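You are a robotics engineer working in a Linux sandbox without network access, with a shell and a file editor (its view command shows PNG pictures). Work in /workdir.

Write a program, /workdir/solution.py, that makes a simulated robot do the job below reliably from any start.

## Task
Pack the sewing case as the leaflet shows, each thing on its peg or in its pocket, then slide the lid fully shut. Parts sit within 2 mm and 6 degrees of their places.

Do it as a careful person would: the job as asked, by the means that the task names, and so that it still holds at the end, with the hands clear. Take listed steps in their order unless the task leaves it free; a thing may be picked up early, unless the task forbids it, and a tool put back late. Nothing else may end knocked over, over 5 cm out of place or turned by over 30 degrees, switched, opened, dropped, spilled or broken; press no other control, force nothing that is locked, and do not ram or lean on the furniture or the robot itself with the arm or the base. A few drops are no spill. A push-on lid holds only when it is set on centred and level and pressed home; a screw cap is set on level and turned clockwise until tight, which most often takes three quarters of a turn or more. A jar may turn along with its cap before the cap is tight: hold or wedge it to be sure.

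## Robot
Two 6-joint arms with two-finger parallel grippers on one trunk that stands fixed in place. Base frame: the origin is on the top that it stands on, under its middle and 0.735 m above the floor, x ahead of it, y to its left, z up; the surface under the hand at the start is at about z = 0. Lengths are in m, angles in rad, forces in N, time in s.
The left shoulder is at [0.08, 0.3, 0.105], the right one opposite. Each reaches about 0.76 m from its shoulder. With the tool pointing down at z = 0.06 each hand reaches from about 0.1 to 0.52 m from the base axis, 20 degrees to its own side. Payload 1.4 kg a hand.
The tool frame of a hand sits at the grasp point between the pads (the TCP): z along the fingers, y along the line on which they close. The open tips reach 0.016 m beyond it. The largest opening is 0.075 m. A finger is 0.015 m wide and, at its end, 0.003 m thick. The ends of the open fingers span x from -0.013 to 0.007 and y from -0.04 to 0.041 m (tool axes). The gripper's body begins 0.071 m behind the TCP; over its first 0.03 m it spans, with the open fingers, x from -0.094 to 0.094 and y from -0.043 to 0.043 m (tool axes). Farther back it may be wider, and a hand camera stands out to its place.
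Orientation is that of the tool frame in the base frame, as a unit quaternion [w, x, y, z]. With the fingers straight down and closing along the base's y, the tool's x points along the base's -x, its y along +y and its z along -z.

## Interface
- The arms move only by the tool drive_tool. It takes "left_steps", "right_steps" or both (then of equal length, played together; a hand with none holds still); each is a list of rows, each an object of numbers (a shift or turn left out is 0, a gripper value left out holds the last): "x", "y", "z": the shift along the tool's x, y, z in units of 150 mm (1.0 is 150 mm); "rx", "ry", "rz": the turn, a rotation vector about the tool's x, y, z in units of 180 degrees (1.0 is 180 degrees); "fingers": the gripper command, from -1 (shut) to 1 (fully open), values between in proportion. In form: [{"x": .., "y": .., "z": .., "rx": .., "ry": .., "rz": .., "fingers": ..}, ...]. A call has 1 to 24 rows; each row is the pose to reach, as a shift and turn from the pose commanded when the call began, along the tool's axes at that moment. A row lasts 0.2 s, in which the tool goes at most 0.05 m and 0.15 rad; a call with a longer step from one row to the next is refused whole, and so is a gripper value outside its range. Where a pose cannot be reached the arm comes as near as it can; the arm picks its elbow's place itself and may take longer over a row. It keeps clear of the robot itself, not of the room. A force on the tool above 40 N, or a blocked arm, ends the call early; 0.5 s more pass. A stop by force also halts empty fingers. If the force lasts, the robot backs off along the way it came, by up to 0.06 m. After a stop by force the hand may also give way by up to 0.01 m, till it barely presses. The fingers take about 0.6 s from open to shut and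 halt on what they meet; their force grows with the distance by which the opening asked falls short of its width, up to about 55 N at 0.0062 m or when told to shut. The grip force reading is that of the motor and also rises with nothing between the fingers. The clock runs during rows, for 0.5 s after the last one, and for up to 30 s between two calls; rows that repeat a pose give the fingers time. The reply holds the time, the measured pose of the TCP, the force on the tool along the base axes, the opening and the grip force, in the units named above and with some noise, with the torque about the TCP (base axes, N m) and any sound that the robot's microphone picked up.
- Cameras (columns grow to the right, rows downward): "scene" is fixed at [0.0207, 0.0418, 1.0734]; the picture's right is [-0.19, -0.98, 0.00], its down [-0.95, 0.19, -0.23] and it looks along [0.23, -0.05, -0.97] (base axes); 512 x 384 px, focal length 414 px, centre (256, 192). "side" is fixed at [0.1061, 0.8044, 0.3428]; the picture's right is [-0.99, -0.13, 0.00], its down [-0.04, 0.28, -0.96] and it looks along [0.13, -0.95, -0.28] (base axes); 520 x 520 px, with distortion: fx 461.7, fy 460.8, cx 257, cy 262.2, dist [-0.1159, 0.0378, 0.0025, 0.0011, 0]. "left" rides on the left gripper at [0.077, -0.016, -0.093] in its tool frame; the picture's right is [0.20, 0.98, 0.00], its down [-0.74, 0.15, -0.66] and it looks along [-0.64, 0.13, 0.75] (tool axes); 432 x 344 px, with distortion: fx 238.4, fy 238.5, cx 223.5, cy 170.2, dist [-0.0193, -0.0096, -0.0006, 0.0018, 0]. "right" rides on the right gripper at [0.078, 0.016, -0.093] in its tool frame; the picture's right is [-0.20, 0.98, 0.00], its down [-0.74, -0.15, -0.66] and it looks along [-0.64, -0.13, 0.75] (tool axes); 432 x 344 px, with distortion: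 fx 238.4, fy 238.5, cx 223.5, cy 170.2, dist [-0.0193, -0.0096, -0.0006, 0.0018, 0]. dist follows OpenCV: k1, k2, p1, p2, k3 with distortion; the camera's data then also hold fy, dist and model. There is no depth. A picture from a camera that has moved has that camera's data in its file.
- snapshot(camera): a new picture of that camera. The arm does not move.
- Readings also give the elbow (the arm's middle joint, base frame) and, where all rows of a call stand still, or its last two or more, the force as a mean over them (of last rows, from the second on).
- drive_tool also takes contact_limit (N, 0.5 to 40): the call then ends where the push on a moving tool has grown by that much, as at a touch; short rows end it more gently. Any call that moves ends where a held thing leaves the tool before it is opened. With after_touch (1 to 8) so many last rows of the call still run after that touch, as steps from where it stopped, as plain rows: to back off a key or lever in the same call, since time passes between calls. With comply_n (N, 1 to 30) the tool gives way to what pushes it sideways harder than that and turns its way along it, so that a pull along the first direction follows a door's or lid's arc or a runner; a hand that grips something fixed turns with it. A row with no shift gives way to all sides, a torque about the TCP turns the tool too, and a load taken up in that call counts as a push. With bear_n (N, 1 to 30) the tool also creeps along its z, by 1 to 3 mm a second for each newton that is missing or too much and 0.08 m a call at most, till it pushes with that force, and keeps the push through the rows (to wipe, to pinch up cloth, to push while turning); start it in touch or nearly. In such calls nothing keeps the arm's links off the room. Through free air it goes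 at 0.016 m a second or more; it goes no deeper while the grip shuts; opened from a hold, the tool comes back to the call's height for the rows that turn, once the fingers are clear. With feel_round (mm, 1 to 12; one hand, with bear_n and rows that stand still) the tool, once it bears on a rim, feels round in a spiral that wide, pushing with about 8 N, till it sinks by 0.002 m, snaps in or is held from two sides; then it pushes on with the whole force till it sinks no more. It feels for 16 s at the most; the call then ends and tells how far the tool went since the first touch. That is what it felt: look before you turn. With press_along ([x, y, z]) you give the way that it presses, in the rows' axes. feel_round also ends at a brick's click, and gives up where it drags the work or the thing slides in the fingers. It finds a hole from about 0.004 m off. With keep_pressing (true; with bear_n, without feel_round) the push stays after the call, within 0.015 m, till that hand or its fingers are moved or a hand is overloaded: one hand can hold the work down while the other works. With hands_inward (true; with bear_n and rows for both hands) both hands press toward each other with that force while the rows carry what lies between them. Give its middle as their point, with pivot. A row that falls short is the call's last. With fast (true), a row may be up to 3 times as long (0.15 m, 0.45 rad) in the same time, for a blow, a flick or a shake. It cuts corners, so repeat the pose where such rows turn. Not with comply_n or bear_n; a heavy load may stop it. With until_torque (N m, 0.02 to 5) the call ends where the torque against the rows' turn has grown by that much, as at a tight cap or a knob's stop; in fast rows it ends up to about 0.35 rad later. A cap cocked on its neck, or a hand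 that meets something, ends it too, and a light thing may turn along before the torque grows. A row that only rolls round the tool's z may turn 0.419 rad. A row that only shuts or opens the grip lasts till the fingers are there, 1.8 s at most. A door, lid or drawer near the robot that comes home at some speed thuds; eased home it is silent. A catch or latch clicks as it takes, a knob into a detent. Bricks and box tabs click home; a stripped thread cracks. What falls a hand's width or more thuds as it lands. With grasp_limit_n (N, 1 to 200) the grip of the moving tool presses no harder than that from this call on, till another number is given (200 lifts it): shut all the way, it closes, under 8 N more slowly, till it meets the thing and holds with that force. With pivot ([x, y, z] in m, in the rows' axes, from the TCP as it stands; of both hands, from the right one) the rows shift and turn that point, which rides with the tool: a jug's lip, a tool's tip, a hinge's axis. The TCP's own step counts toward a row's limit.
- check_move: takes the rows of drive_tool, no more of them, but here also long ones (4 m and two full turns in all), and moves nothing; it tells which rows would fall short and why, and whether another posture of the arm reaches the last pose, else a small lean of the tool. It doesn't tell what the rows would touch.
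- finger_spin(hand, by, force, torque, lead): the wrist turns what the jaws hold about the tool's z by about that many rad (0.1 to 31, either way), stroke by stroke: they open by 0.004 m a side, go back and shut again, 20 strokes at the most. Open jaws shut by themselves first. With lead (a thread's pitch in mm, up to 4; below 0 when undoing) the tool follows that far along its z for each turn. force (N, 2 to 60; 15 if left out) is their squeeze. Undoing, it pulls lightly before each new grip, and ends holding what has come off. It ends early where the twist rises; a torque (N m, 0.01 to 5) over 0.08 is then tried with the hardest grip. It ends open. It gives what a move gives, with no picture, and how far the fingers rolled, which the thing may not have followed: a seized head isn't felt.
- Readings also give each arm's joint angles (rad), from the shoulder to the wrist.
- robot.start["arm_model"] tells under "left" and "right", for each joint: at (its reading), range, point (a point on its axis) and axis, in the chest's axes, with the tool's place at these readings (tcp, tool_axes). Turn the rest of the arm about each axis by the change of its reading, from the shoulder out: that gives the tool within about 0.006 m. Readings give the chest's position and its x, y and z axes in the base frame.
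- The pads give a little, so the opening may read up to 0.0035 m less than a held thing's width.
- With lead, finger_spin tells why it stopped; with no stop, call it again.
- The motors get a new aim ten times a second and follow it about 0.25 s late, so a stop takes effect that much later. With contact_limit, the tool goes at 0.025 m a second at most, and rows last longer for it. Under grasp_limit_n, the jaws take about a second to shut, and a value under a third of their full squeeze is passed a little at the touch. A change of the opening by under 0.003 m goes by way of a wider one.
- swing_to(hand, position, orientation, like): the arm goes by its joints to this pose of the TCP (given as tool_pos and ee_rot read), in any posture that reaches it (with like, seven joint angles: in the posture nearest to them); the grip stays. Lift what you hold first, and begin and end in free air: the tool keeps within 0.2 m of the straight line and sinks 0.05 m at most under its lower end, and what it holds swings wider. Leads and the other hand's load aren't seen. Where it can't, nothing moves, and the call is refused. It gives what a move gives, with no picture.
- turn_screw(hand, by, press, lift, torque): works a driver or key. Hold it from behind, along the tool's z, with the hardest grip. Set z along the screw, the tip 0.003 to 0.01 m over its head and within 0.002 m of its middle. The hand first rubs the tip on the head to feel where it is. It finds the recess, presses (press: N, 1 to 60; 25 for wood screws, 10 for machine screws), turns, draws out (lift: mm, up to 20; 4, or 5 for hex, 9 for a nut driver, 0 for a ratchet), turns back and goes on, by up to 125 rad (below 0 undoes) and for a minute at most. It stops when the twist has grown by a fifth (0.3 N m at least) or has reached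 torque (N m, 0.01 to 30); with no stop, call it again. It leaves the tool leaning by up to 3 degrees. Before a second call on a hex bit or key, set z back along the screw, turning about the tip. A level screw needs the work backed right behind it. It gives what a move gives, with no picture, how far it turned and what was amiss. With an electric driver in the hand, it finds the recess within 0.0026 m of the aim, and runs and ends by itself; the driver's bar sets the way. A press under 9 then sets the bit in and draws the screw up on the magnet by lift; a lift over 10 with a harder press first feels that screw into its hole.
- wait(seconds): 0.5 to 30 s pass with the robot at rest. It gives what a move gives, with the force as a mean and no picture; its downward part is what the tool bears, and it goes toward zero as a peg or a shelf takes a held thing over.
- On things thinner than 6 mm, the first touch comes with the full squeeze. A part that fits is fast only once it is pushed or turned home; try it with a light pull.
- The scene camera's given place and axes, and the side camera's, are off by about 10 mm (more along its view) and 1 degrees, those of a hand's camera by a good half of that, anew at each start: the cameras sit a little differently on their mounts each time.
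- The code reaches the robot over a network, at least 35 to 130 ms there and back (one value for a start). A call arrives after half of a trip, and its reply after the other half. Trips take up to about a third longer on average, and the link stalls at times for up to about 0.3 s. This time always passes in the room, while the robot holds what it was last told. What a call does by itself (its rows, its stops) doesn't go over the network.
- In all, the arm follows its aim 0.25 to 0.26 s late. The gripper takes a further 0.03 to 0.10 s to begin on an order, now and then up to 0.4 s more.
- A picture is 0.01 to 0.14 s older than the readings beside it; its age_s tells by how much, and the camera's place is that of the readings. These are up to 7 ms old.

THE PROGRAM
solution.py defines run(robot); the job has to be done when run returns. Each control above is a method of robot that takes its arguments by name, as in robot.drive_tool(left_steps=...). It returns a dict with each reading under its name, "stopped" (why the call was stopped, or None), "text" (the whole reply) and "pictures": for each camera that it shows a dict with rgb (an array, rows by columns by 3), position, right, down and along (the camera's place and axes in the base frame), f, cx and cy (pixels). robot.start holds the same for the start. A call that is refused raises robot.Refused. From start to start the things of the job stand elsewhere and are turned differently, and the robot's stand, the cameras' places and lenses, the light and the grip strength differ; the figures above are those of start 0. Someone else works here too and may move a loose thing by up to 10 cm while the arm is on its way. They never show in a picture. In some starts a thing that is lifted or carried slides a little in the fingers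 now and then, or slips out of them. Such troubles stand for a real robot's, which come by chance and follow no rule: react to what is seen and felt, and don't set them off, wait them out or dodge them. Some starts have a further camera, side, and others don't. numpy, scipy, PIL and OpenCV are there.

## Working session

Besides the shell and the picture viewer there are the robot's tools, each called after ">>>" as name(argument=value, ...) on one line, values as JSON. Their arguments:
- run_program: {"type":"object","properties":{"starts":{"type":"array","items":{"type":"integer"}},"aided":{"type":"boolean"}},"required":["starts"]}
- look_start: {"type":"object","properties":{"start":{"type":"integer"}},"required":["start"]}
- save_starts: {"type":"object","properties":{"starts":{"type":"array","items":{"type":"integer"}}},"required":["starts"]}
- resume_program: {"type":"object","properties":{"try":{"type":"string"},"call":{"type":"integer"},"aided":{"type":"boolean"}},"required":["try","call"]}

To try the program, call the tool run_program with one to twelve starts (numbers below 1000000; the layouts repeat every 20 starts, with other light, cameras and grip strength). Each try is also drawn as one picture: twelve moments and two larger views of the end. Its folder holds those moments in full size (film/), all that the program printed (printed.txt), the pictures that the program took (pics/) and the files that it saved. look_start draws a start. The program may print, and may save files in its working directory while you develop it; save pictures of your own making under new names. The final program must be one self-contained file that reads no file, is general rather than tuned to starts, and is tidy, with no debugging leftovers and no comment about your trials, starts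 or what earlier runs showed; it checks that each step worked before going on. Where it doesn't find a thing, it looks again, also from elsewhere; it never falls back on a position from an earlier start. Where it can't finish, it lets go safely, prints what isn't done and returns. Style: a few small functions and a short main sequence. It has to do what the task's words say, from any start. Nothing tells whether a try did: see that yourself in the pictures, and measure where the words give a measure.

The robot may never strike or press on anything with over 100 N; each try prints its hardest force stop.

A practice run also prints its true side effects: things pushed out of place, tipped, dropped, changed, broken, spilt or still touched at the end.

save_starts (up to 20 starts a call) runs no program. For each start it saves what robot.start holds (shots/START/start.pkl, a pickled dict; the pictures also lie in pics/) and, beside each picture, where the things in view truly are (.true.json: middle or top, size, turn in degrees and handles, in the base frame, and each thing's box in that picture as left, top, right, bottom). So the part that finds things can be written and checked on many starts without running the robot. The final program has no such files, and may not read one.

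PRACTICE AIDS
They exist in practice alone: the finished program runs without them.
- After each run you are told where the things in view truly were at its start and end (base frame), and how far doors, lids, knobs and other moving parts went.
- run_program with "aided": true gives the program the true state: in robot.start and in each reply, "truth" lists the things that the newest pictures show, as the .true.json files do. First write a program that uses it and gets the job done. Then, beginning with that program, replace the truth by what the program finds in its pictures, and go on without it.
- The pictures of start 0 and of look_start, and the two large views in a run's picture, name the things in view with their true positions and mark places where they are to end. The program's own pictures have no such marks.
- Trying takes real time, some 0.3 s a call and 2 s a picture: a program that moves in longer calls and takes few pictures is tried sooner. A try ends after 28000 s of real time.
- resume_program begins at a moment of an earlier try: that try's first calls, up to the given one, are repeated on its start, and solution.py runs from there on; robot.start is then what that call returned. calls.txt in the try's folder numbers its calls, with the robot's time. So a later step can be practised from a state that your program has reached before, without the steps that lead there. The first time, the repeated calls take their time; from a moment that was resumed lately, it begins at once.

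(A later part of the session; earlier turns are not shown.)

```bash
cd /workdir && cat src/a_*.py src/b_*.py src/d_*.py src/z_dev.py res.py mk.sh
```

```text
"""Pack the sewing case in the leaflet's order and slide its lid shut.

The scene camera only says roughly where things are.  All fine work goes by the hand cameras:
models of the fingers, the case and the parts are fitted to the edges in their pictures, so a
held part is measured against its place in one and the same picture.
"""
from dataclasses import dataclass, replace
from itertools import product
from operator import itemgetter

import cv2
import numpy as np
from numpy.linalg import inv, norm
from scipy.optimize import least_squares
from scipy.spatial import ConvexHull
from scipy.spatial.distance import cdist
from scipy.spatial.transform import Rotation

MM = 0.001
DEG = np.pi / 180
X, Y, Z = np.eye(3)
first = itemgetter(0)


class Trouble(Exception):
    """A step did not work."""


class Lost(Exception):
    """The job cannot go on."""


# ---------------------------------------------------------------- poses

def mm(*values):
    return np.array(values) * MM


def rot(vector):
    return cv2.Rodrigues(np.asarray(vector, float))[0]


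def rotvec(pose):
    return Rotation.from_matrix(pose[..., :3, :3]).as_rotvec()


def frame(position=(0, 0, 0), axes=np.eye(3)):
    pose = np.eye(4)
    pose[:3, :3], pose[:3, 3] = axes, position
    return pose


def turn(vector):
    return frame(axes=rot(vector))


def raised(pose, height):
    return frame(Z * height) @ pose


def apply(pose, points):
    return points @ pose[:3, :3].T + pose[:3, 3]


def unit(vectors):
    return vectors / (norm(vectors, axis=-1, keepdims=True) + 1e-12)


def between(a, b):
    """The shortest turn that takes direction a to direction b, as a rotation vector."""
    axis = np.cross(a, b)
    return unit(axis) * np.arctan2(norm(axis), a @ b)


def tilt(pose):
    return norm(between(pose[:3, 2], Z))


def apart(a, b):
    """The distance between two poses as seen from above."""
    return norm(a[..., :2, 3] - b[..., :2, 3], axis=-1)


def blend(a, b, share):
    step = inv(a) @ b
    return a @ frame(step[:3, 3] * share, rot(rotvec(step) * share))


def heading(vector):
    return np.arctan2(vector[..., 1], vector[..., 0])


def wrap(angle, period=2 * np.pi):
    return (angle + period / 2) % period - period / 2


def lattice(*axes):
    return np.stack(np.meshgrid(*axes, indexing="ij"), -1)


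# ---------------------------------------------------------------- what things look like

# Palest and fullest colour as log(red / green) and log(blue / green), the tolerance on these,
# and the range of log brightness.
MATERIALS = {
    "finger": ((0, 0), (0.01, -0.01), 0.07, (2.5, 4.5)),
    "china": ((-0.03, 0.04), (0, -0.02), 0.07, (4.6, 6.0)),
    "mat": ((-0.20, -0.09), (-0.42, -0.13), 0.06, (3.3, 5.0)),
    "green": ((-0.24, -0.22), (-0.45, -0.36), 0.07, (3.4, 5.0)),
    "blue": ((-0.12, 0.28), (-0.38, 0.62), 0.14, (3.2, 5.0)),
    "red": ((0.48, 0), (1.25, -0.12), 0.13, (3.0, 5.0)),
    "yellow": ((0.08, -0.45), (0.22, -1.35), 0.09, (3.7, 5.6)),
    "gold": ((0.08, -0.50), (0.36, -1.25), 0.16, (3.3, 5.5)),
    "wax": ((0.31, -0.52), (0.48, -1.15), 0.09, (3.6, 5.2)),
    "pine": ((0.11, -0.13), (0.24, -0.31), 0.08, (3.9, 5.5)),
    "lid": ((0.15, -0.22), (0.21, -0.29), 0.05, (4.35, 5.3)),
    "felt": ((0.06, -0.12), (0.11, -0.19), 0.05, (3.5, 5.2)),
    "walnut": ((0.23, -0.17), (0.40, -0.38), 0.06, (3.0, 4.8)),
    "hollow": ((0.17, -0.12), (0.34, -0.34), 0.09, (2.0, 4.1)),
}
NAMES = [None, *MATERIALS]


class Solid:
    """A convex piece of one material, its corners given in mm.  Untraced ones only hide others."""

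    def __init__(self, material, corners, traced=True):
        hull = ConvexHull(np.asarray(corners, float) * MM)
        self.material, self.corners, self.traced = NAMES.index(material), hull.points, traced
        self.planes = np.unique(hull.equations.round(6), axis=0).astype(np.float32)


def block(material, xs, ys, zs, traced=True):
    return Solid(material, list(product(xs, ys, zs)), traced)


def lathe(material, profile, at=(0, 0)):
    """A turned piece about z; the profile lists (radius, height)."""
    ring = 1.003 * np.exp(2j * np.pi * np.arange(32) / 32)
    return Solid(material, [(at[0] + r * p.real, at[1] + r * p.imag, z) for r, z in profile for p in ring])


def octagon(material, profile):
    """An eight-sided piece along x; the profile lists (half width, x)."""
    ring = np.exp(2j * np.pi * (np.arange(8) + 0.5) / 8) / np.cos(np.pi / 8)
    return Solid(material, [(x, r * p.real, r * p.imag) for r, x in profile for p in ring])


def bevelled(material, half, bevel):
    return Solid(material, [signs * (np.array(half) - bevel + bevel * axis)
                            for signs in product((1, -1), repeat=3) for axis in np.eye(3)])


def reel(colour):
    return [lathe("pine", [(14.5, -15), (15, -14.5), (15, -11.5)]), lathe(colour, [(14.55, -11.5), (14.55, 12.6)]),
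            lathe("pine", [(15, 12.6), (15, 14.5), (14.5, 15)]), lathe(colour, [(11.95, 14), (11.95, 15.1)]),
            lathe("pine", [(5, 14), (5, 15.12)])]


def open_case():
    solids = [block("felt", (-107, 107), (-74.8, 74.8), (13.79, 13.8)),
              lathe("hollow", [(26.35, 13.8), (26.35, 13.82)], (62, 22)),
              lathe("hollow", [(22.35, 13.8), (22.35, 13.82)], (-64, -28)),
              block("hollow", (-22.4, 22.4), (-14.35, 2.35), (13.8, 13.82)),
              block("hollow", (-6.5, 78.5), (-54.35, -37.65), (13.8, 13.82)),
              lathe("pine", [(7.3, 13.8), (6.25, 26.6), (4.2, 30)], (20, 40)),
              block("walnut", (-115, -107.02), (-83, 83), (0, 58)),
              block("walnut", (107.02, 115), (-83, 83), (0, 46.8))]
    for colour, at in (("red", (-72, 36)), ("blue", (-22, 36))):
        solids += [lathe(colour, [(17.25, 13.8), (17.25, 14.3)], at), lathe("pine", [(3.1, 14), (3.1, 32), (2, 34)], at)]
    for side in (1, -1):
        solids += [block("walnut", (-115, 115), (side * 74.82, side * 83), (0, 46.8)),
                   block("walnut", (-115, 115), (side * 79, side * 83), (46.8, 52.6)),
                   block("walnut", (-115, 85), (side * 74.82, side * 83), (52.6, 58))]
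    return solids


# A finger's cross sections in the tool frame: z, the span in x, and in y outward from the pad.
FINGER = np.array([(14.4, -5, 7.15, 0, 2.9), (-11.7, -27.7, 6.9, 0.85, 7.8), (-50, -63.3, 7.05, 3.57, 23.6)])


def gripper(opening):
    pad = opening / MM / 2
    solids = [block("finger", (-60, 8), (pad - 38, pad + 20), (-60, -90), False),
              block("finger", (-80, 7), (-48, 48), (-68, -100), False)]
    for side in (1, -1):
        tip, middle, root = ([(x, side * (pad + y), z) for x in (x0, x1) for y in (y0, y1)]
                             for z, x0, x1, y0, y1 in FINGER)
        solids += [Solid("finger", tip + middle), Solid("finger", middle + root),
                   block("finger", (-60, 7.5), (side * (pad + 3), side * (pad + 24)), (-49, -68), False)]
    return solids


@dataclass(eq=False)
class Thing:
    """Lengths are in mm.  The origin is a part's middle, the lid's knob, or the case's foot."""
    name: str
    solids: list
    size: tuple             # of the piece that the fingers take
    mark: tuple             # the material looked for first, where it is on the thing, and how wide
    rests: tuple            # ways to lie: the axis that points up, and the headings to try, in degrees
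    is_round: bool = False
    seat: tuple = None      # where its origin belongs in the case
    stroke: float = 8       # how far it goes down between meeting its peg or pocket and sitting
    faintness: float = 1    # its scores are multiplied by this
    pinch: tuple = (0, 0, 0)    # where the fingers take it

    @property
    def half(self):
        return mm(*self.size) / 2

    @property
    def corners(self):
        return np.vstack([solid.corners for solid in self.solids])


STANDING = (Z, [0])
TOPPLED = (Y, range(0, 360, 30))
HALF_TURN = range(0, 180, 15)
CASE = Thing("case", open_case(), (230, 8.2, 0), ("blue", (-22, 36, 14), 30), ((Z, range(0, 360, 10)),),
             pinch=(10, -79, 47))
LID = Thing("lid", [block("lid", (-111, 111), (-78.6, 78.6), (-15, -10.1)),
                    lathe("walnut", [(10.2, -10.1), (10.2, 8.5), (8.7, 10.1)])],
            (20, 20, 30), ("lid", (0, 0, -10), 150), ((Z, HALF_TURN),), True, (4, 0, 61.8),
            pinch=(0, 0, 1), faintness=0.8)
PARTS = [
    Thing("red reel", reel("red"), (30, 30, 30), ("red", (0, 0, 0), 28), (STANDING, TOPPLED),
          True, (-72, 36, 29.3), stroke=20, pinch=(0, 0, 6)),
    Thing("blue reel", reel("blue"), (30, 30, 30), ("blue", (0, 0, 0), 28), (STANDING, TOPPLED),
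          True, (-22, 36, 29.3), stroke=20, pinch=(0, 0, 6)),
    Thing("thimble", [lathe("china", [(10.1, -12), (9.75, -7.6)]), lathe("blue", [(9.78, -7.6), (9.5, -4)]),
                      lathe("china", [(9.52, -4), (8.4, 9.3), (6.4, 12)])],
          (20, 20, 24), ("blue", (0, 0, -6), 10), (STANDING, TOPPLED),
          True, (20, 40, 25.8), stroke=16, pinch=(0, 0, 3)),
    Thing("tape", [lathe("yellow", [(20.7, -11), (22, -9.7), (22, 9.3), (20.7, 10.6)]),
                   lathe("china", [(7.95, 10), (7.95, 11.1)])],
          (44, 44, 22), ("yellow", (0, 0, 0), 40), (STANDING, TOPPLED), True, (-64, -28, 17), pinch=(0, 0, 6)),
    Thing("pincushion", [lathe("pine", [(25.5, -16.5), (26, -16), (26, 1), (25.3, 1.65)]),
                         lathe("red", [(23.3, 1.65), (23.6, 5.65), (20.6, 10.65), (11, 16)])],
          (52, 52, 33), ("red", (0, 0, 10), 42), (STANDING, TOPPLED), True, (62, 22, 22.5)),
    Thing("wax", [bevelled("wax", (22, 8, 14), 1.2)], (44, 16, 28), ("wax", (0, 0, 0), 24),
          ((Z, HALF_TURN), (Y, HALF_TURN), (X, HALF_TURN)), False, (0, -6, 20), pinch=(0, 0, 5)),
    Thing("needle case", [octagon("gold", [(7.93, -3.1), (7.93, 3.1)])]
          + [octagon("green", [(7.9, end * 3.1), (7.9, end * 41.2), (7.1, end * 42)]) for end in (1, -1)],
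          (84, 16, 16), ("gold", (0, 0, 4), 8), ((Z, range(0, 180, 10)),), False, (36, -46, 16),
          stroke=6, pinch=(0, 0, 5.5), faintness=1.25),
]


# ---------------------------------------------------------------- finding things

CELL = 2 * MM
TABLE = lattice(np.arange(0.04, 0.62, CELL), np.arange(-0.56, 0.56, CELL), [0.0])[:, :, 0]
MAT_TOP = 6 * MM
SURE, FOUND, TRACKED = 0.52, 0.45, 0.40     # scores: beyond doubt, enough anywhere, enough where expected


def square(radius, count, axes=(X, Y)):
    steps = np.linspace(-radius, radius, count)
    return lattice(steps, steps).reshape(-1, 2) @ np.array(axes)


def from_above(view, material, height):
    """A material's likeness over the table's cells at some height."""
    pixels = view.project(TABLE + Z * height)
    return view.sample(pixels, NAMES.index(material)) * view.shows(pixels, 0)


def patches(view, mark, height, region, count):
    """The places in a region of the table that look most like a thing's mark."""
    material, _, width = mark
    plan, size = from_above(view, material, height), int(width * MM / CELL) | 1
    contrast = (cv2.blur(plan, (size, size)) - 0.8 * cv2.blur(plan, (2 * size + 7,) * 2)) * region
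    for _ in range(count):
        cell = np.unravel_index(contrast.argmax(), contrast.shape)
        if contrast[cell] < 0.04:
            return
        yield TABLE[cell] + Z * height
        cv2.circle(contrast, (int(cell[1]), int(cell[0])), size + 10, 0, -1)


def resting(thing, up, angle, floor):
    """A thing's pose over the origin with one of its axes up."""
    return frame(Z * (floor + thing.half @ up), rot(Z * angle * DEG) @ rot(between(up, Z)))


def candidates(view, thing, region, others=(), floor=4 * MM, mark=None):
    """Poses at which a thing's colours suit the picture, with their scores, the best first."""
    mark = mark or thing.mark
    shifts, found = square(max(8, 0.4 * mark[2]) * MM, 9), []
    for place in patches(view, mark, floor + thing.half[2] + mark[1][2] * MM, region, 3):
        for up, angles in thing.rests:
            for angle in angles:
                pose = resting(thing, up, angle, floor)
                pose[:2, 3] = (place - apply(pose, mm(*mark[1])))[:2]
                found.append(view.match(thing.solids, pose, shifts, others))
    return sorted(found, key=first, reverse=True)


def measure(view, thing, guess, shifts, slack, others=(), axes=np.eye(3)):
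    """A thing's exact pose near a guess, with a score from its edges and its colours."""
    pose = view.match(thing.solids, guess, shifts, others)[1]
    sharpness, pose = view.fit(thing.solids, pose, slack, others, axes)
    colour = max(0, view.match(thing.solids, pose, square(0, 1), others)[0])
    return np.sqrt(sharpness * colour) * thing.faintness, pose


def refine(view, thing, guess, radius, others=()):
    """Measure a thing that rests on the table or in the case."""
    if thing in PARTS:
        return measure(view, thing, guess, square(radius, 13), (8, 8, 2.5, 7, 7, 20), others)
    return max([measure(view, thing, guess, shifts, (10, 10, 5, 3, 3, 5), others)
                for shifts in (square(0, 1), square(radius, 11))], key=first)


def squared(thing, hold):
    """A pose in the tool frame as the closing pads leave it: centred between them and square to them."""
    across = hold[1, :3] * [1, 1, 0] if thing.is_round and abs(hold[1, 2]) < 0.8 else np.round(hold[1, :3] * 0.7)
    return frame(hold[:3, 3] * [1, 0, 1], rot(between(hold[:3, :3] @ across, Y)) @ hold[:3, :3])


def refine_held(view, thing, tool, hold, others):
    """Measure a thing in the fingers, where it may have slid or swung; gives its pose in the tool frame."""
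    found = []
    for swing in np.array([0, 12, -12, 25, -25, 45, -45]) * DEG:
        guess = tool @ frame(PINCH, rot(Y * swing)) @ frame(-PINCH) @ squared(thing, hold)
        shifts = square((12 if swing else 3) * MM, 13, tool[:3, [0, 2]].T)
        found.append(measure(view, thing, guess, shifts, (4, 0.7, 4, 1.5, 5, 10 if thing is LID else 1.5),
                             others, tool[:3, :3]))
        if found[0][0] > SURE:
            break
    score, pose = max(found, key=first)
    return score, inv(tool) @ pose


def visible_share(view, thing, pose, others):
    points = lattice(*np.linspace(thing.corners.min(0), thing.corners.max(0), 7)[1:-1].T).reshape(-1, 3)
    pixels = view.project(apply(pose, points))
    seen, depth = view.cast([(thing.solids, pose), *others], pixels)
    own = np.array([solid in thing.solids for solid in seen]) | (depth > apply(view.back @ pose, points)[:, 2])
    return np.mean(own & view.shows(pixels))


def search(view, thing, region, others=(), floor=4 * MM):
    """The best pose for a thing anywhere in a region of the table, with its score."""
    poses = [pose for score, pose in candidates(view, thing, region, others, floor) if score > 0.15]
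    poses = [pose for pose in poses if tilt(pose) < DEG][:3] + [pose for pose in poses if tilt(pose) > DEG][:3]
    found = [refine(view, thing, pose, 0.06 * thing.size[0] * MM, others) for pose in poses]
    least = 0.8 if thing in PARTS else 0.4
    return max([pair for pair in found if visible_share(view, thing, pair[1], others) > least],
               key=first, default=(0.0, None))


def mat_bounds(view):
    """The near right and far left corners of the cutting mat."""
    green = from_above(view, "mat", MAT_TOP) > 0.6
    rows, columns = np.flatnonzero(green.sum(1) > 40), np.flatnonzero(green.sum(0) > 15)
    if not len(rows) or not len(columns):
        raise Trouble("the mat is not in sight")
    return TABLE[rows[0], columns[0], :2], TABLE[rows[-1], columns[-1], :2]


def camera_mount(picture, gains, tool, opening):
    """Where a hand's camera truly sits in the tool frame, told from the fingers in its picture."""
    view, fingers, slack = View(picture, gains), gripper(opening), (8, 8, 8, 0.3, 0.3, 0.3)
    fits = [view.fit(fingers, frame(shift) @ tool, slack) for shift in square(10 * MM, 5, view.back[:2, :3])]
    pose = max(fits, key=first)[1]
    score, pose = view.fit(fingers, frame(pose[:3, 3], tool[:3, :3]), slack)
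    return score, inv(pose) @ view.pose


# ================================================================ DEV OVERLAY
import pickle,time,traceback,sys
np.set_printoptions(precision=1,suppress=True,linewidth=200)
LOG=[];ST={'n':0,'bench':None,'truth':{},'moves':[]}
def _p(T):return '-' if T is None else '%s h%.0f t%.1f'%(T[:3,3]*1000,heading(T[:3,0])/DEG,min(tilt(T),np.pi-tilt(T))/DEG)
OUT=open('trace.txt','w');_print=print
def _say(*a):_print('%3d'%ST['n'],*a,file=OUT,flush=True)
def print(*a):_say('!!!',*a);_print(ST['n'],*a)
def _state():
    b=ST['bench']
    return b and dict(poses={t.name:p.copy() for t,p in b.poses.items()},mat=b.mat,err=b.scene_error,gains=b.gains,busy=[a.name for a in b.busy],packed=[t.name for t in b.packed],sightings=[(int(c is b.arms[1].chain),r,s) for c,r,s in b.sightings],arms={a.name:dict(load=a.load and a.load.name,hold=a.hold,error=a.chain.error.copy(),mount=a.mount,gains=a.gains,pose=a.pose,opening=a.opening) for a in b.arms})
class _Robot:
    def __init__(s,r):s.r=r;s.start=r.start;s.Refused=r.Refused
    def __getattr__(s,n):
        def f(**k):
            if LOG and 'after' not in LOG[-1]:LOG[-1]['after']=_state()
            if ST['bench'] and n!='check_move':ST.setdefault('states',{})[ST['n']]=_state()
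            if len(LOG)>MAXPICS:raise SystemError('too many pictures')
            ST['n']+=1;x=getattr(s.r,n)(**k)
            if n=='snapshot':
                ST['truth'].update({t['name']:t for t in x.get('truth',[])})
                LOG.append(dict(n=ST['n'],cam=k['camera'],pic=x['pictures'][k['camera']],before=_state(),truth=dict(ST['truth']),why=[f.name for f in traceback.extract_stack()[:-1] if f.name not in('g','run','look')][-3:]))
                _say('pic',len(LOG)-1,k['camera'])
            elif n!='check_move':
                ST['moves'].append((ST['n'],n,k,{a:b for a,b in x.items() if a not in('pictures','truth')}))
                if x['stopped']:_say('STOPPED',x['stopped'])
                for a in x:
                    if 'sound' in a or 'heard' in a or 'micro' in a:_say('SOUND',x[a])
            return x
        return f
def _wrap(o,n,post=None,pre=None):
    f=o[n] if isinstance(o,dict) else getattr(o,n)
    def g(*a,**k):
        if pre:pre(*a,**k)
        r=f(*a,**k)
        if post:post(r,*a,**k)
        return r
    o.__setitem__(n,g) if isinstance(o,dict) else setattr(o,n,g)
G=globals();MAXPICS=110
def _m(r,v,t,*a,**k):ST['m']=r;ST['best']=max(ST.get('best',0),r[0])
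_wrap(G,'measure',_m)
def _z(*a,**k):ST['best']=0
_wrap(Bench,'spot',lambda r,b,v,t:(r or ST['best']>.3) and _say('  spot',t.name,r,'%.2f'%ST['best'],_p(b.poses.get(t))),_z)
_wrap(Bench,'track',lambda r,b,v,t,*a:ST['best'] and _say('  track',t.name,r,'%.2f'%ST['best'],_p(b.poses.get(t))),_z)
_wrap(Bench,'locate',None,lambda b,t,*a:_say('locate',t.name))
_wrap(Bench,'calibrate',lambda r,b:_say('cal',*[a.chain.error/DEG for a in b.arms],_p(b.poses[CASE])))
_wrap(Bench,'survey',lambda r,b:_say('scene error',b.scene_error*1000,'mat',np.array(b.mat).ravel()*1000))
_wrap(Bench,'__init__',lambda r,b,x:ST.update(bench=b))
_wrap(G,'refine_held',lambda r,v,t,*a:_say('  held %.2f'%r[0],r[1][:3,3]*1000,'axis',np.arcsin(r[1][:2,2])/DEG))
_wrap(G,'choose_grip',lambda r,b,t,*a:_say(' grip',r[0].name,_p(r[1]),'open %.0f'%(r[2]*1000)))
_wrap(G,'take',lambda r,b,t,*a:_say(' took',t.name,'w %.1f'%(r.opening*1000),r.hold[:3,3]*1000,'axis',np.arcsin(r.hold[:2,2])/DEG))
_wrap(G,'choose_rest',lambda r,*a:_say(' rest',_p(r)))
_wrap(G,'is_seated',lambda r,b,v,t:_say('  seated',t.name,r,'%.2f'%ST['m'][0],_p(inv(seats(t,b.poses[CASE])[0])@ST['m'][1])))
def _s0(*a):ST['s']=ST['n']
_wrap(Arm,'settle',lambda r,a,g,t:t<.0015 and _say('   settle',ST['n']-ST['s'],(a.pose-g)[:3,3]*1000),_s0)
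def _w0(a,g,*x):ST['w']=g
_wrap(G,'lower_in',lambda r,*a:(_say(' lower_in',r),ST.pop('w')),_w0)
_wrap(Arm,'follow',lambda r,a,*x,**k:'w' in ST and _say('    at',(a.pose-ST['w'])[:3,3]*1000,'F',a.reply[a.name+'_ft_force']))
MARKS={}
def _mark(b,t=LID):MARKS[t.name]=(ST['n'],_state());_say('=====',t.name,'cpu %.0f'%time.process_time())
_wrap(G,'persist',None,lambda b,s,t:_mark(b,t))
def _lid(r,b,a):
    if a.load is LID:
        E=inv(b.poses[CASE])@b.poses[LID];E=E@turn(Z*np.pi*(E[0,0]<0));_say('   LID',E[:3,3]*1000-LID.seat,rotvec(E)/DEG,'gap %.1f'%(lid_gap(b)*1000))
_wrap(G,'watch_load_and_case',_lid)
_wrap(Arm,'follow',lambda r,a,g,*x:'lid' in MARKS and len(g)>4 and _say('    miss',ST['bench'].poses[CASE][:3,:3].T@(a.pose-g[-1])[:3,3]*1000,ST['bench'].poses[CASE][:3,:3].T@rotvec(a.pose@inv(g[-1]))/DEG,'F',a.reply[a.name+'_ft_force']))
_wrap(G,'shut',lambda r,b,t:_say(' shut',r,'gap %.1f'%(lid_gap(b)*1000)))
_run=run
def run(robot):
    try:_run(_Robot(robot))
    except Exception:print(traceback.format_exc()[-700:])
    if LOG and 'after' not in LOG[-1]:LOG[-1]['after']=_state()
    _say('END pics',len(LOG),'cpu %.0f'%time.process_time())
    pickle.dump(dict(log=LOG,moves=ST['moves'],marks=MARKS,states=ST.get('states'),model={k:robot.start.get(k) for k in('arm_model','chest position')}),open('log.pkl','wb'))
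# res.py run (mark name | call) [extra.py] : build solution.py that resumes from that moment
from dev import *
import base64,zlib
D=load(sys.argv[1]);n,st=D['marks'][sys.argv[2]] if sys.argv[2] in D['marks'] else (int(sys.argv[2]),D['states'][int(sys.argv[2])])
k=int(sys.argv[1].split('start')[1]);s=D.get('model') or start(k)
st.setdefault('gains',np.ones(3))
def plain(x):
    if isinstance(x,np.ndarray):return 'np.array(%r)'%x.tolist()
    if isinstance(x,dict):return '{'+','.join('%r:%s'%(a,plain(b)) for a,b in x.items())+'}'
    if isinstance(x,(list,tuple)):return '['+','.join(map(plain,x))+']'
    return repr(x.item() if isinstance(x,np.generic) else x)
open('resume_part.py','w').write('''
RS=%s
RM=%s
def _init(b,robot):
    st=RS;b.robot=robot;b.arms=[];b.poses={};ALL=(CASE,LID,*PARTS);BY={t.name:t for t in ALL};b.mat=st['mat'];b.scene_error=st['err'];b.gains=st['gains'];b.packed=[];b.models={t:t for t in ALL}
    for n in st['packed']:b.poses[BY[n]]=0;b.note_packed(BY[n])
    b.poses={BY[n]:p for n,p in st['poses'].items()};rep=robot.wait(seconds=.5)
    for h,x in st['arms'].items():
        a=Arm.__new__(Arm);a.robot=robot;a.name=h;a.reply=rep;a.chain=Chain(RM['arm_model'][h],RM['chest position']);a.chain.error=x['error']
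        a.load=BY.get(x['load']);a.hold=x['hold'];a.mount=x['mount'];a.gains=x['gains'];a.resync();b.arms.append(a)
    b.busy=[a for a in b.arms if a.name in st['busy']];b.sightings=[(b.arms[k].chain,r,s) for k,r,s in st['sightings']];ST['bench']=b
Bench.__init__=_init;Bench.survey=lambda b:0
_persist=persist;_np=Bench.note_packed
def persist(b,s,t):t in b.packed or _persist(b,s,t)
Bench.note_packed=lambda b,t:t in b.packed or _np(b,t)
'''%(plain(st),plain({k:s[k] for k in('arm_model','chest position')}))+(open(sys.argv[3]).read() if len(sys.argv)>3 else ''))
os.system('sh mk.sh resume_part.py');print('call',n)
cd /workdir; cat src/[a-i]_*.py > clean.py; if [ "$1" = final ]; then cp clean.py solution.py; else cat clean.py src/z_dev.py $1 > solution.py; fi; python3 -c "import ast;ast.parse(open('solution.py').read())"; wc -l clean.py
```

>>> resume_program(try="013_start20", call=262, aided=true)

```text
start 20: the program ran to its end; ended at 690 s after 200 calls; force stops 0; side effects: none; picture: runs/014_start20/film.png
truly, at the start (base frame, m): wooden sewing case middle [0.385, -0.033, 0.035], turned -90.0 degrees; red cotton reel middle [0.38, 0.231, 0.021], turned 157.0 degrees; blue cotton reel middle [0.502, -0.174, 0.021], turned 155.0 degrees; china thimble middle [0.407, 0.167, 0.018], turned 82.0 degrees; tomato pincushion middle [0.185, 0.162, 0.021], turned 155.0 degrees; round pocket tape middle [0.177, -0.328, 0.014], turned 10.0 degrees; beeswax block middle [0.391, 0.307, 0.017], turned -52.0 degrees; green needle case middle [0.25, -0.023, 0.014], turned 177.0 degrees; sliding lid middle [0.328, -0.399, 0.019], turned 91.0 degrees; sewing case project board middle [0.355, -0.063, 0.003], turned -90.0 degrees; sewing case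 leaflet middle [0.643, -0.121, 0.133], turned -90.0 degrees
truly, at the end (base frame, m): wooden sewing case middle [0.385, -0.032, 0.035], turned -90.0 degrees; red cotton reel middle [0.421, 0.04, 0.035], turned 71.0 degrees; china thimble middle [0.425, -0.052, 0.032], turned 50.0 degrees; tomato pincushion middle [0.408, -0.094, 0.029], turned 174.0 degrees; round pocket tape middle [0.358, 0.031, 0.023], turned 14.0 degrees; beeswax block middle [0.379, -0.032, 0.026], turned -89.0 degrees; green needle case middle [0.34, -0.069, 0.022], turned -162.0 degrees; sliding lid middle [0.386, -0.036, 0.066], turned 90.0 degrees; folded pink t-shirt middle [0.247, 0.745, 0.031], turned -89.0 degrees; folded pink t-shirt middle [0.25, 0.749, 0.01], turned -91.0 degrees; sewing case project board middle [0.355, -0.063, 0.003], turned -90.0 degrees
48 Trying again: the lid is not in its grooves
199 Stopped because the lid would not go into its place. Not in place: lid.
```

```bash
cd /workdir && cat runs/014_start20/trace.txt | cut -c1-150 | head -90
```

```text
  3 ===== lid cpu 0
  3 cal [-1.7  1.2 -1.3  1.1 -0.1 -1.2] [ 2.  -0.8  1.4 -4.8  1.6  2.7] [396.2 -26.5   6.4] h-88 t0.2
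  4  grip right [ 335.2 -393.2   22.7] h-132 t10.0 open 36
  6 pic 0 right
  6   spot case False 0.41 [396.2 -26.5   6.4] h-88 t0.2
  6   track lid True 0.70 [ 342.4 -392.5   15.8] h92 t1.0
  7  grip right [ 341.3 -393.6   25.6] h-133 t10.0 open 36
 10    settle 1 [-0.1 -0.5 -0.4]
 11  took lid w 21.0 [-0.3  0.2  9.7] axis [-10.    0.1]
 14 pic 1 right
 14   held 0.56 [-1.6 -0.4  8.7] axis [-11.   0.]
 14   track case False 0.49 [396.2 -26.5   6.4] h-88 t0.2
 14   spot case False 0.49 [396.2 -26.5   6.4] h-88 t0.2
 14   track case True 0.49 [392.2 -24.3  -1.3] h-88 t1.4
 14    LID [213.8   1.9  27.3] [-1.2  1.3  0.5] gap inf
 16 pic 2 right
 16   held 0.59 [-1.7 -0.4  8.7] axis [-11.1  -0.1]
 16   track case False 0.46 [392.2 -24.3  -1.3] h-88 t1.4
 16   spot case True 0.46 [391.2 -25.2  -0.2] h-88 t1.6
 16    LID [207.   -6.7  18.1] [-4.7 -1.8  0.3] gap inf
 18     miss [21.   3.8  6.5] [ 1.9 -3.5 -0.1] F [0.8, -4.1, 1.8]
 19 pic 3 right
 19   held 0.59 [-1.1 -0.1  8.1] axis [-5.2 -1.3]
 19   track case True 0.53 [391.1 -22.4   1.6] h-88 t0.5
 19    LID [169.2   2.8   6.5] [5.3 1.2 2.7] gap 169.2
 22 cal [-1.8  1.4 -1.5  1.2 -0.1 -1.4] [ 1.8 -0.3  0.6 -4.5  1.4  2.6] [393.6 -21.8   3.3] h-88 t0.3
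 23  grip right [ 398.3 -194.9   81.2] h-175 t10.0 open 36
 25 pic 4 right
 25   track case True 0.56 [396.1 -27.    2.4] h-89 t1.5
 25   track lid True 0.67 [ 403.4 -197.9   70.3] h94 t3.9
 26  grip right [ 401.8 -198.    80.1] h-176 t10.0 open 36
 31     miss [ 4.3 -1.2  1.6] [0.2 0.1 0.2] F [-1.5, -3.2, -0.6]
 32     miss [16.7 -0.9  3.2] [-0.6 -2.5 -0.1] F [-2.7, -5.9, -0.7]
 36 pic 5 right
 36   track case False 0.19 [396.1 -27.    2.4] h-89 t1.5
 36  shut False gap 168.6
 36 cal [-1.8  1.4 -1.5  1.2 -0.1 -1.4] [ 1.8 -0.3  0.6 -4.5  1.4  2.6] [393.6 -21.8   3.3] h-88 t0.3
 37  grip right [ 401.8 -198.    80.1] h-176 t10.0 open 36
 39 pic 6 right
 39   track case False 0.12 [393.6 -21.8   3.3] h-88 t0.3
 39   track case False 0.12 [393.6 -21.8   3.3] h-88 t0.3
 39   track lid False 0.17 [ 403.4 -197.9   70.3] h94 t3.9
 39   spot lid False 0.70 [ 403.4 -197.9   70.3] h94 t3.9
 39   track lid False 0.17 [ 403.4 -197.9   70.3] h94 t3.9
 39 locate lid
 42 pic 7 right
 42   track case False 0.17 [393.6 -21.8   3.3] h-88 t0.3
 42   track case False 0.17 [393.6 -21.8   3.3] h-88 t0.3
 42   spot lid True 0.55 [408.1 -30.3  68.5] h97 t4.2
 43  grip right [405.  -30.7  77.9] h-173 t20.0 open 36
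 45 pic 8 right
 45   track case False 0.30 [393.6 -21.8   3.3] h-88 t0.3
 45   track case False 0.30 [393.6 -21.8   3.3] h-88 t0.3
 45   track lid True 0.63 [403.8 -30.3  75.5] h97 t5.3
 46  grip right [400.8 -30.7  84.9] h-173 t20.0 open 36
 48 !!! Trying again: the lid is not in its grooves
 48 locate case
 51 pic 9 right
 51   track case True 0.56 [397.6 -25.4   6.2] h-88 t0.8
 51 locate lid
 54 pic 10 right
 54   track case True 0.56 [398.8 -26.6   5.8] h-88 t0.8
 54   spot lid True 0.53 [408.7 -32.2  74. ] h96 t4.1
 54 cal [-1.8  1.4 -1.5  1.2 -0.1 -1.4] [ 1.7 -0.2  0.3 -4.3  1.3  2.5] [399.  -26.8   6. ] h-88 t0.7
 55  grip right [406.2 -34.1  83.5] h-144 t20.0 open 36
 57 pic 11 right
 57   track lid True 0.66 [405.7 -32.1  75.5] h97 t5.1
 58  grip right [403.2 -34.   84.9] h-143 t20.0 open 36
 63    settle 2 [ 0.2  0.  -1.6]
 64  took lid w 21.1 [0.  0.2 8.4] axis [-20.1  -0.7]
 67 pic 12 right
 67   held 0.57 [-0.1 -0.3  9. ] axis [-14.8   0.6]
 67   track case True 0.53 [394.1 -25.9   1.3] h-89 t0.9
 67    LID [207.4   4.9  24.3] [ 5.4  2.1 -2.1] gap inf
 69 pic 13 right
 69   held 0.58 [-0.1 -0.3  9.1] axis [-14.7   0.6]
 69   track case False 0.49 [394.1 -25.9   1.3] h-89 t0.9
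 69   spot case False 0.49 [394.1 -25.9   1.3] h-89 t0.9
 69   track case True 0.49 [394.4 -24.5   1.1] h-88 t1.2
 69    LID [206.5 -11.7  18.4] [-4.4 -1.9 -0.5] gap inf
 71     miss [13.8 -0.9  3.3] [ 0.6 -3.   0. ] F [-1.2, -0.6, -1.0]
 72 pic 14 right
 72   held 0.51 [-0.1 -0.3  8.8] axis [-14.1  -1.6]
 72   track case True 0.53 [394.7 -25.7   1.9] h-88 t0.9
 72    LID [158.8  -1.2   1.4] [-0.3 -0.  -0.6] gap 158.8
 75 cal [-1.8  1.5 -1.8  1.3 -0.1 -1.5] [ 1.5 -0.  -0.1 -4.1  1.1  2.6] [396.5 -25.7   3.2] h-89 t0.7
 76  grip right [ 396.8 -187.5   77.6] h-179 t10.0 open 36
 78 pic 15 right
 78   track case False 0.51 [396.5 -25.7   3.2] h-89 t0.7
 78   spot case False 0.51 [396.5 -25.7   3.2] h-89 t0.7
```

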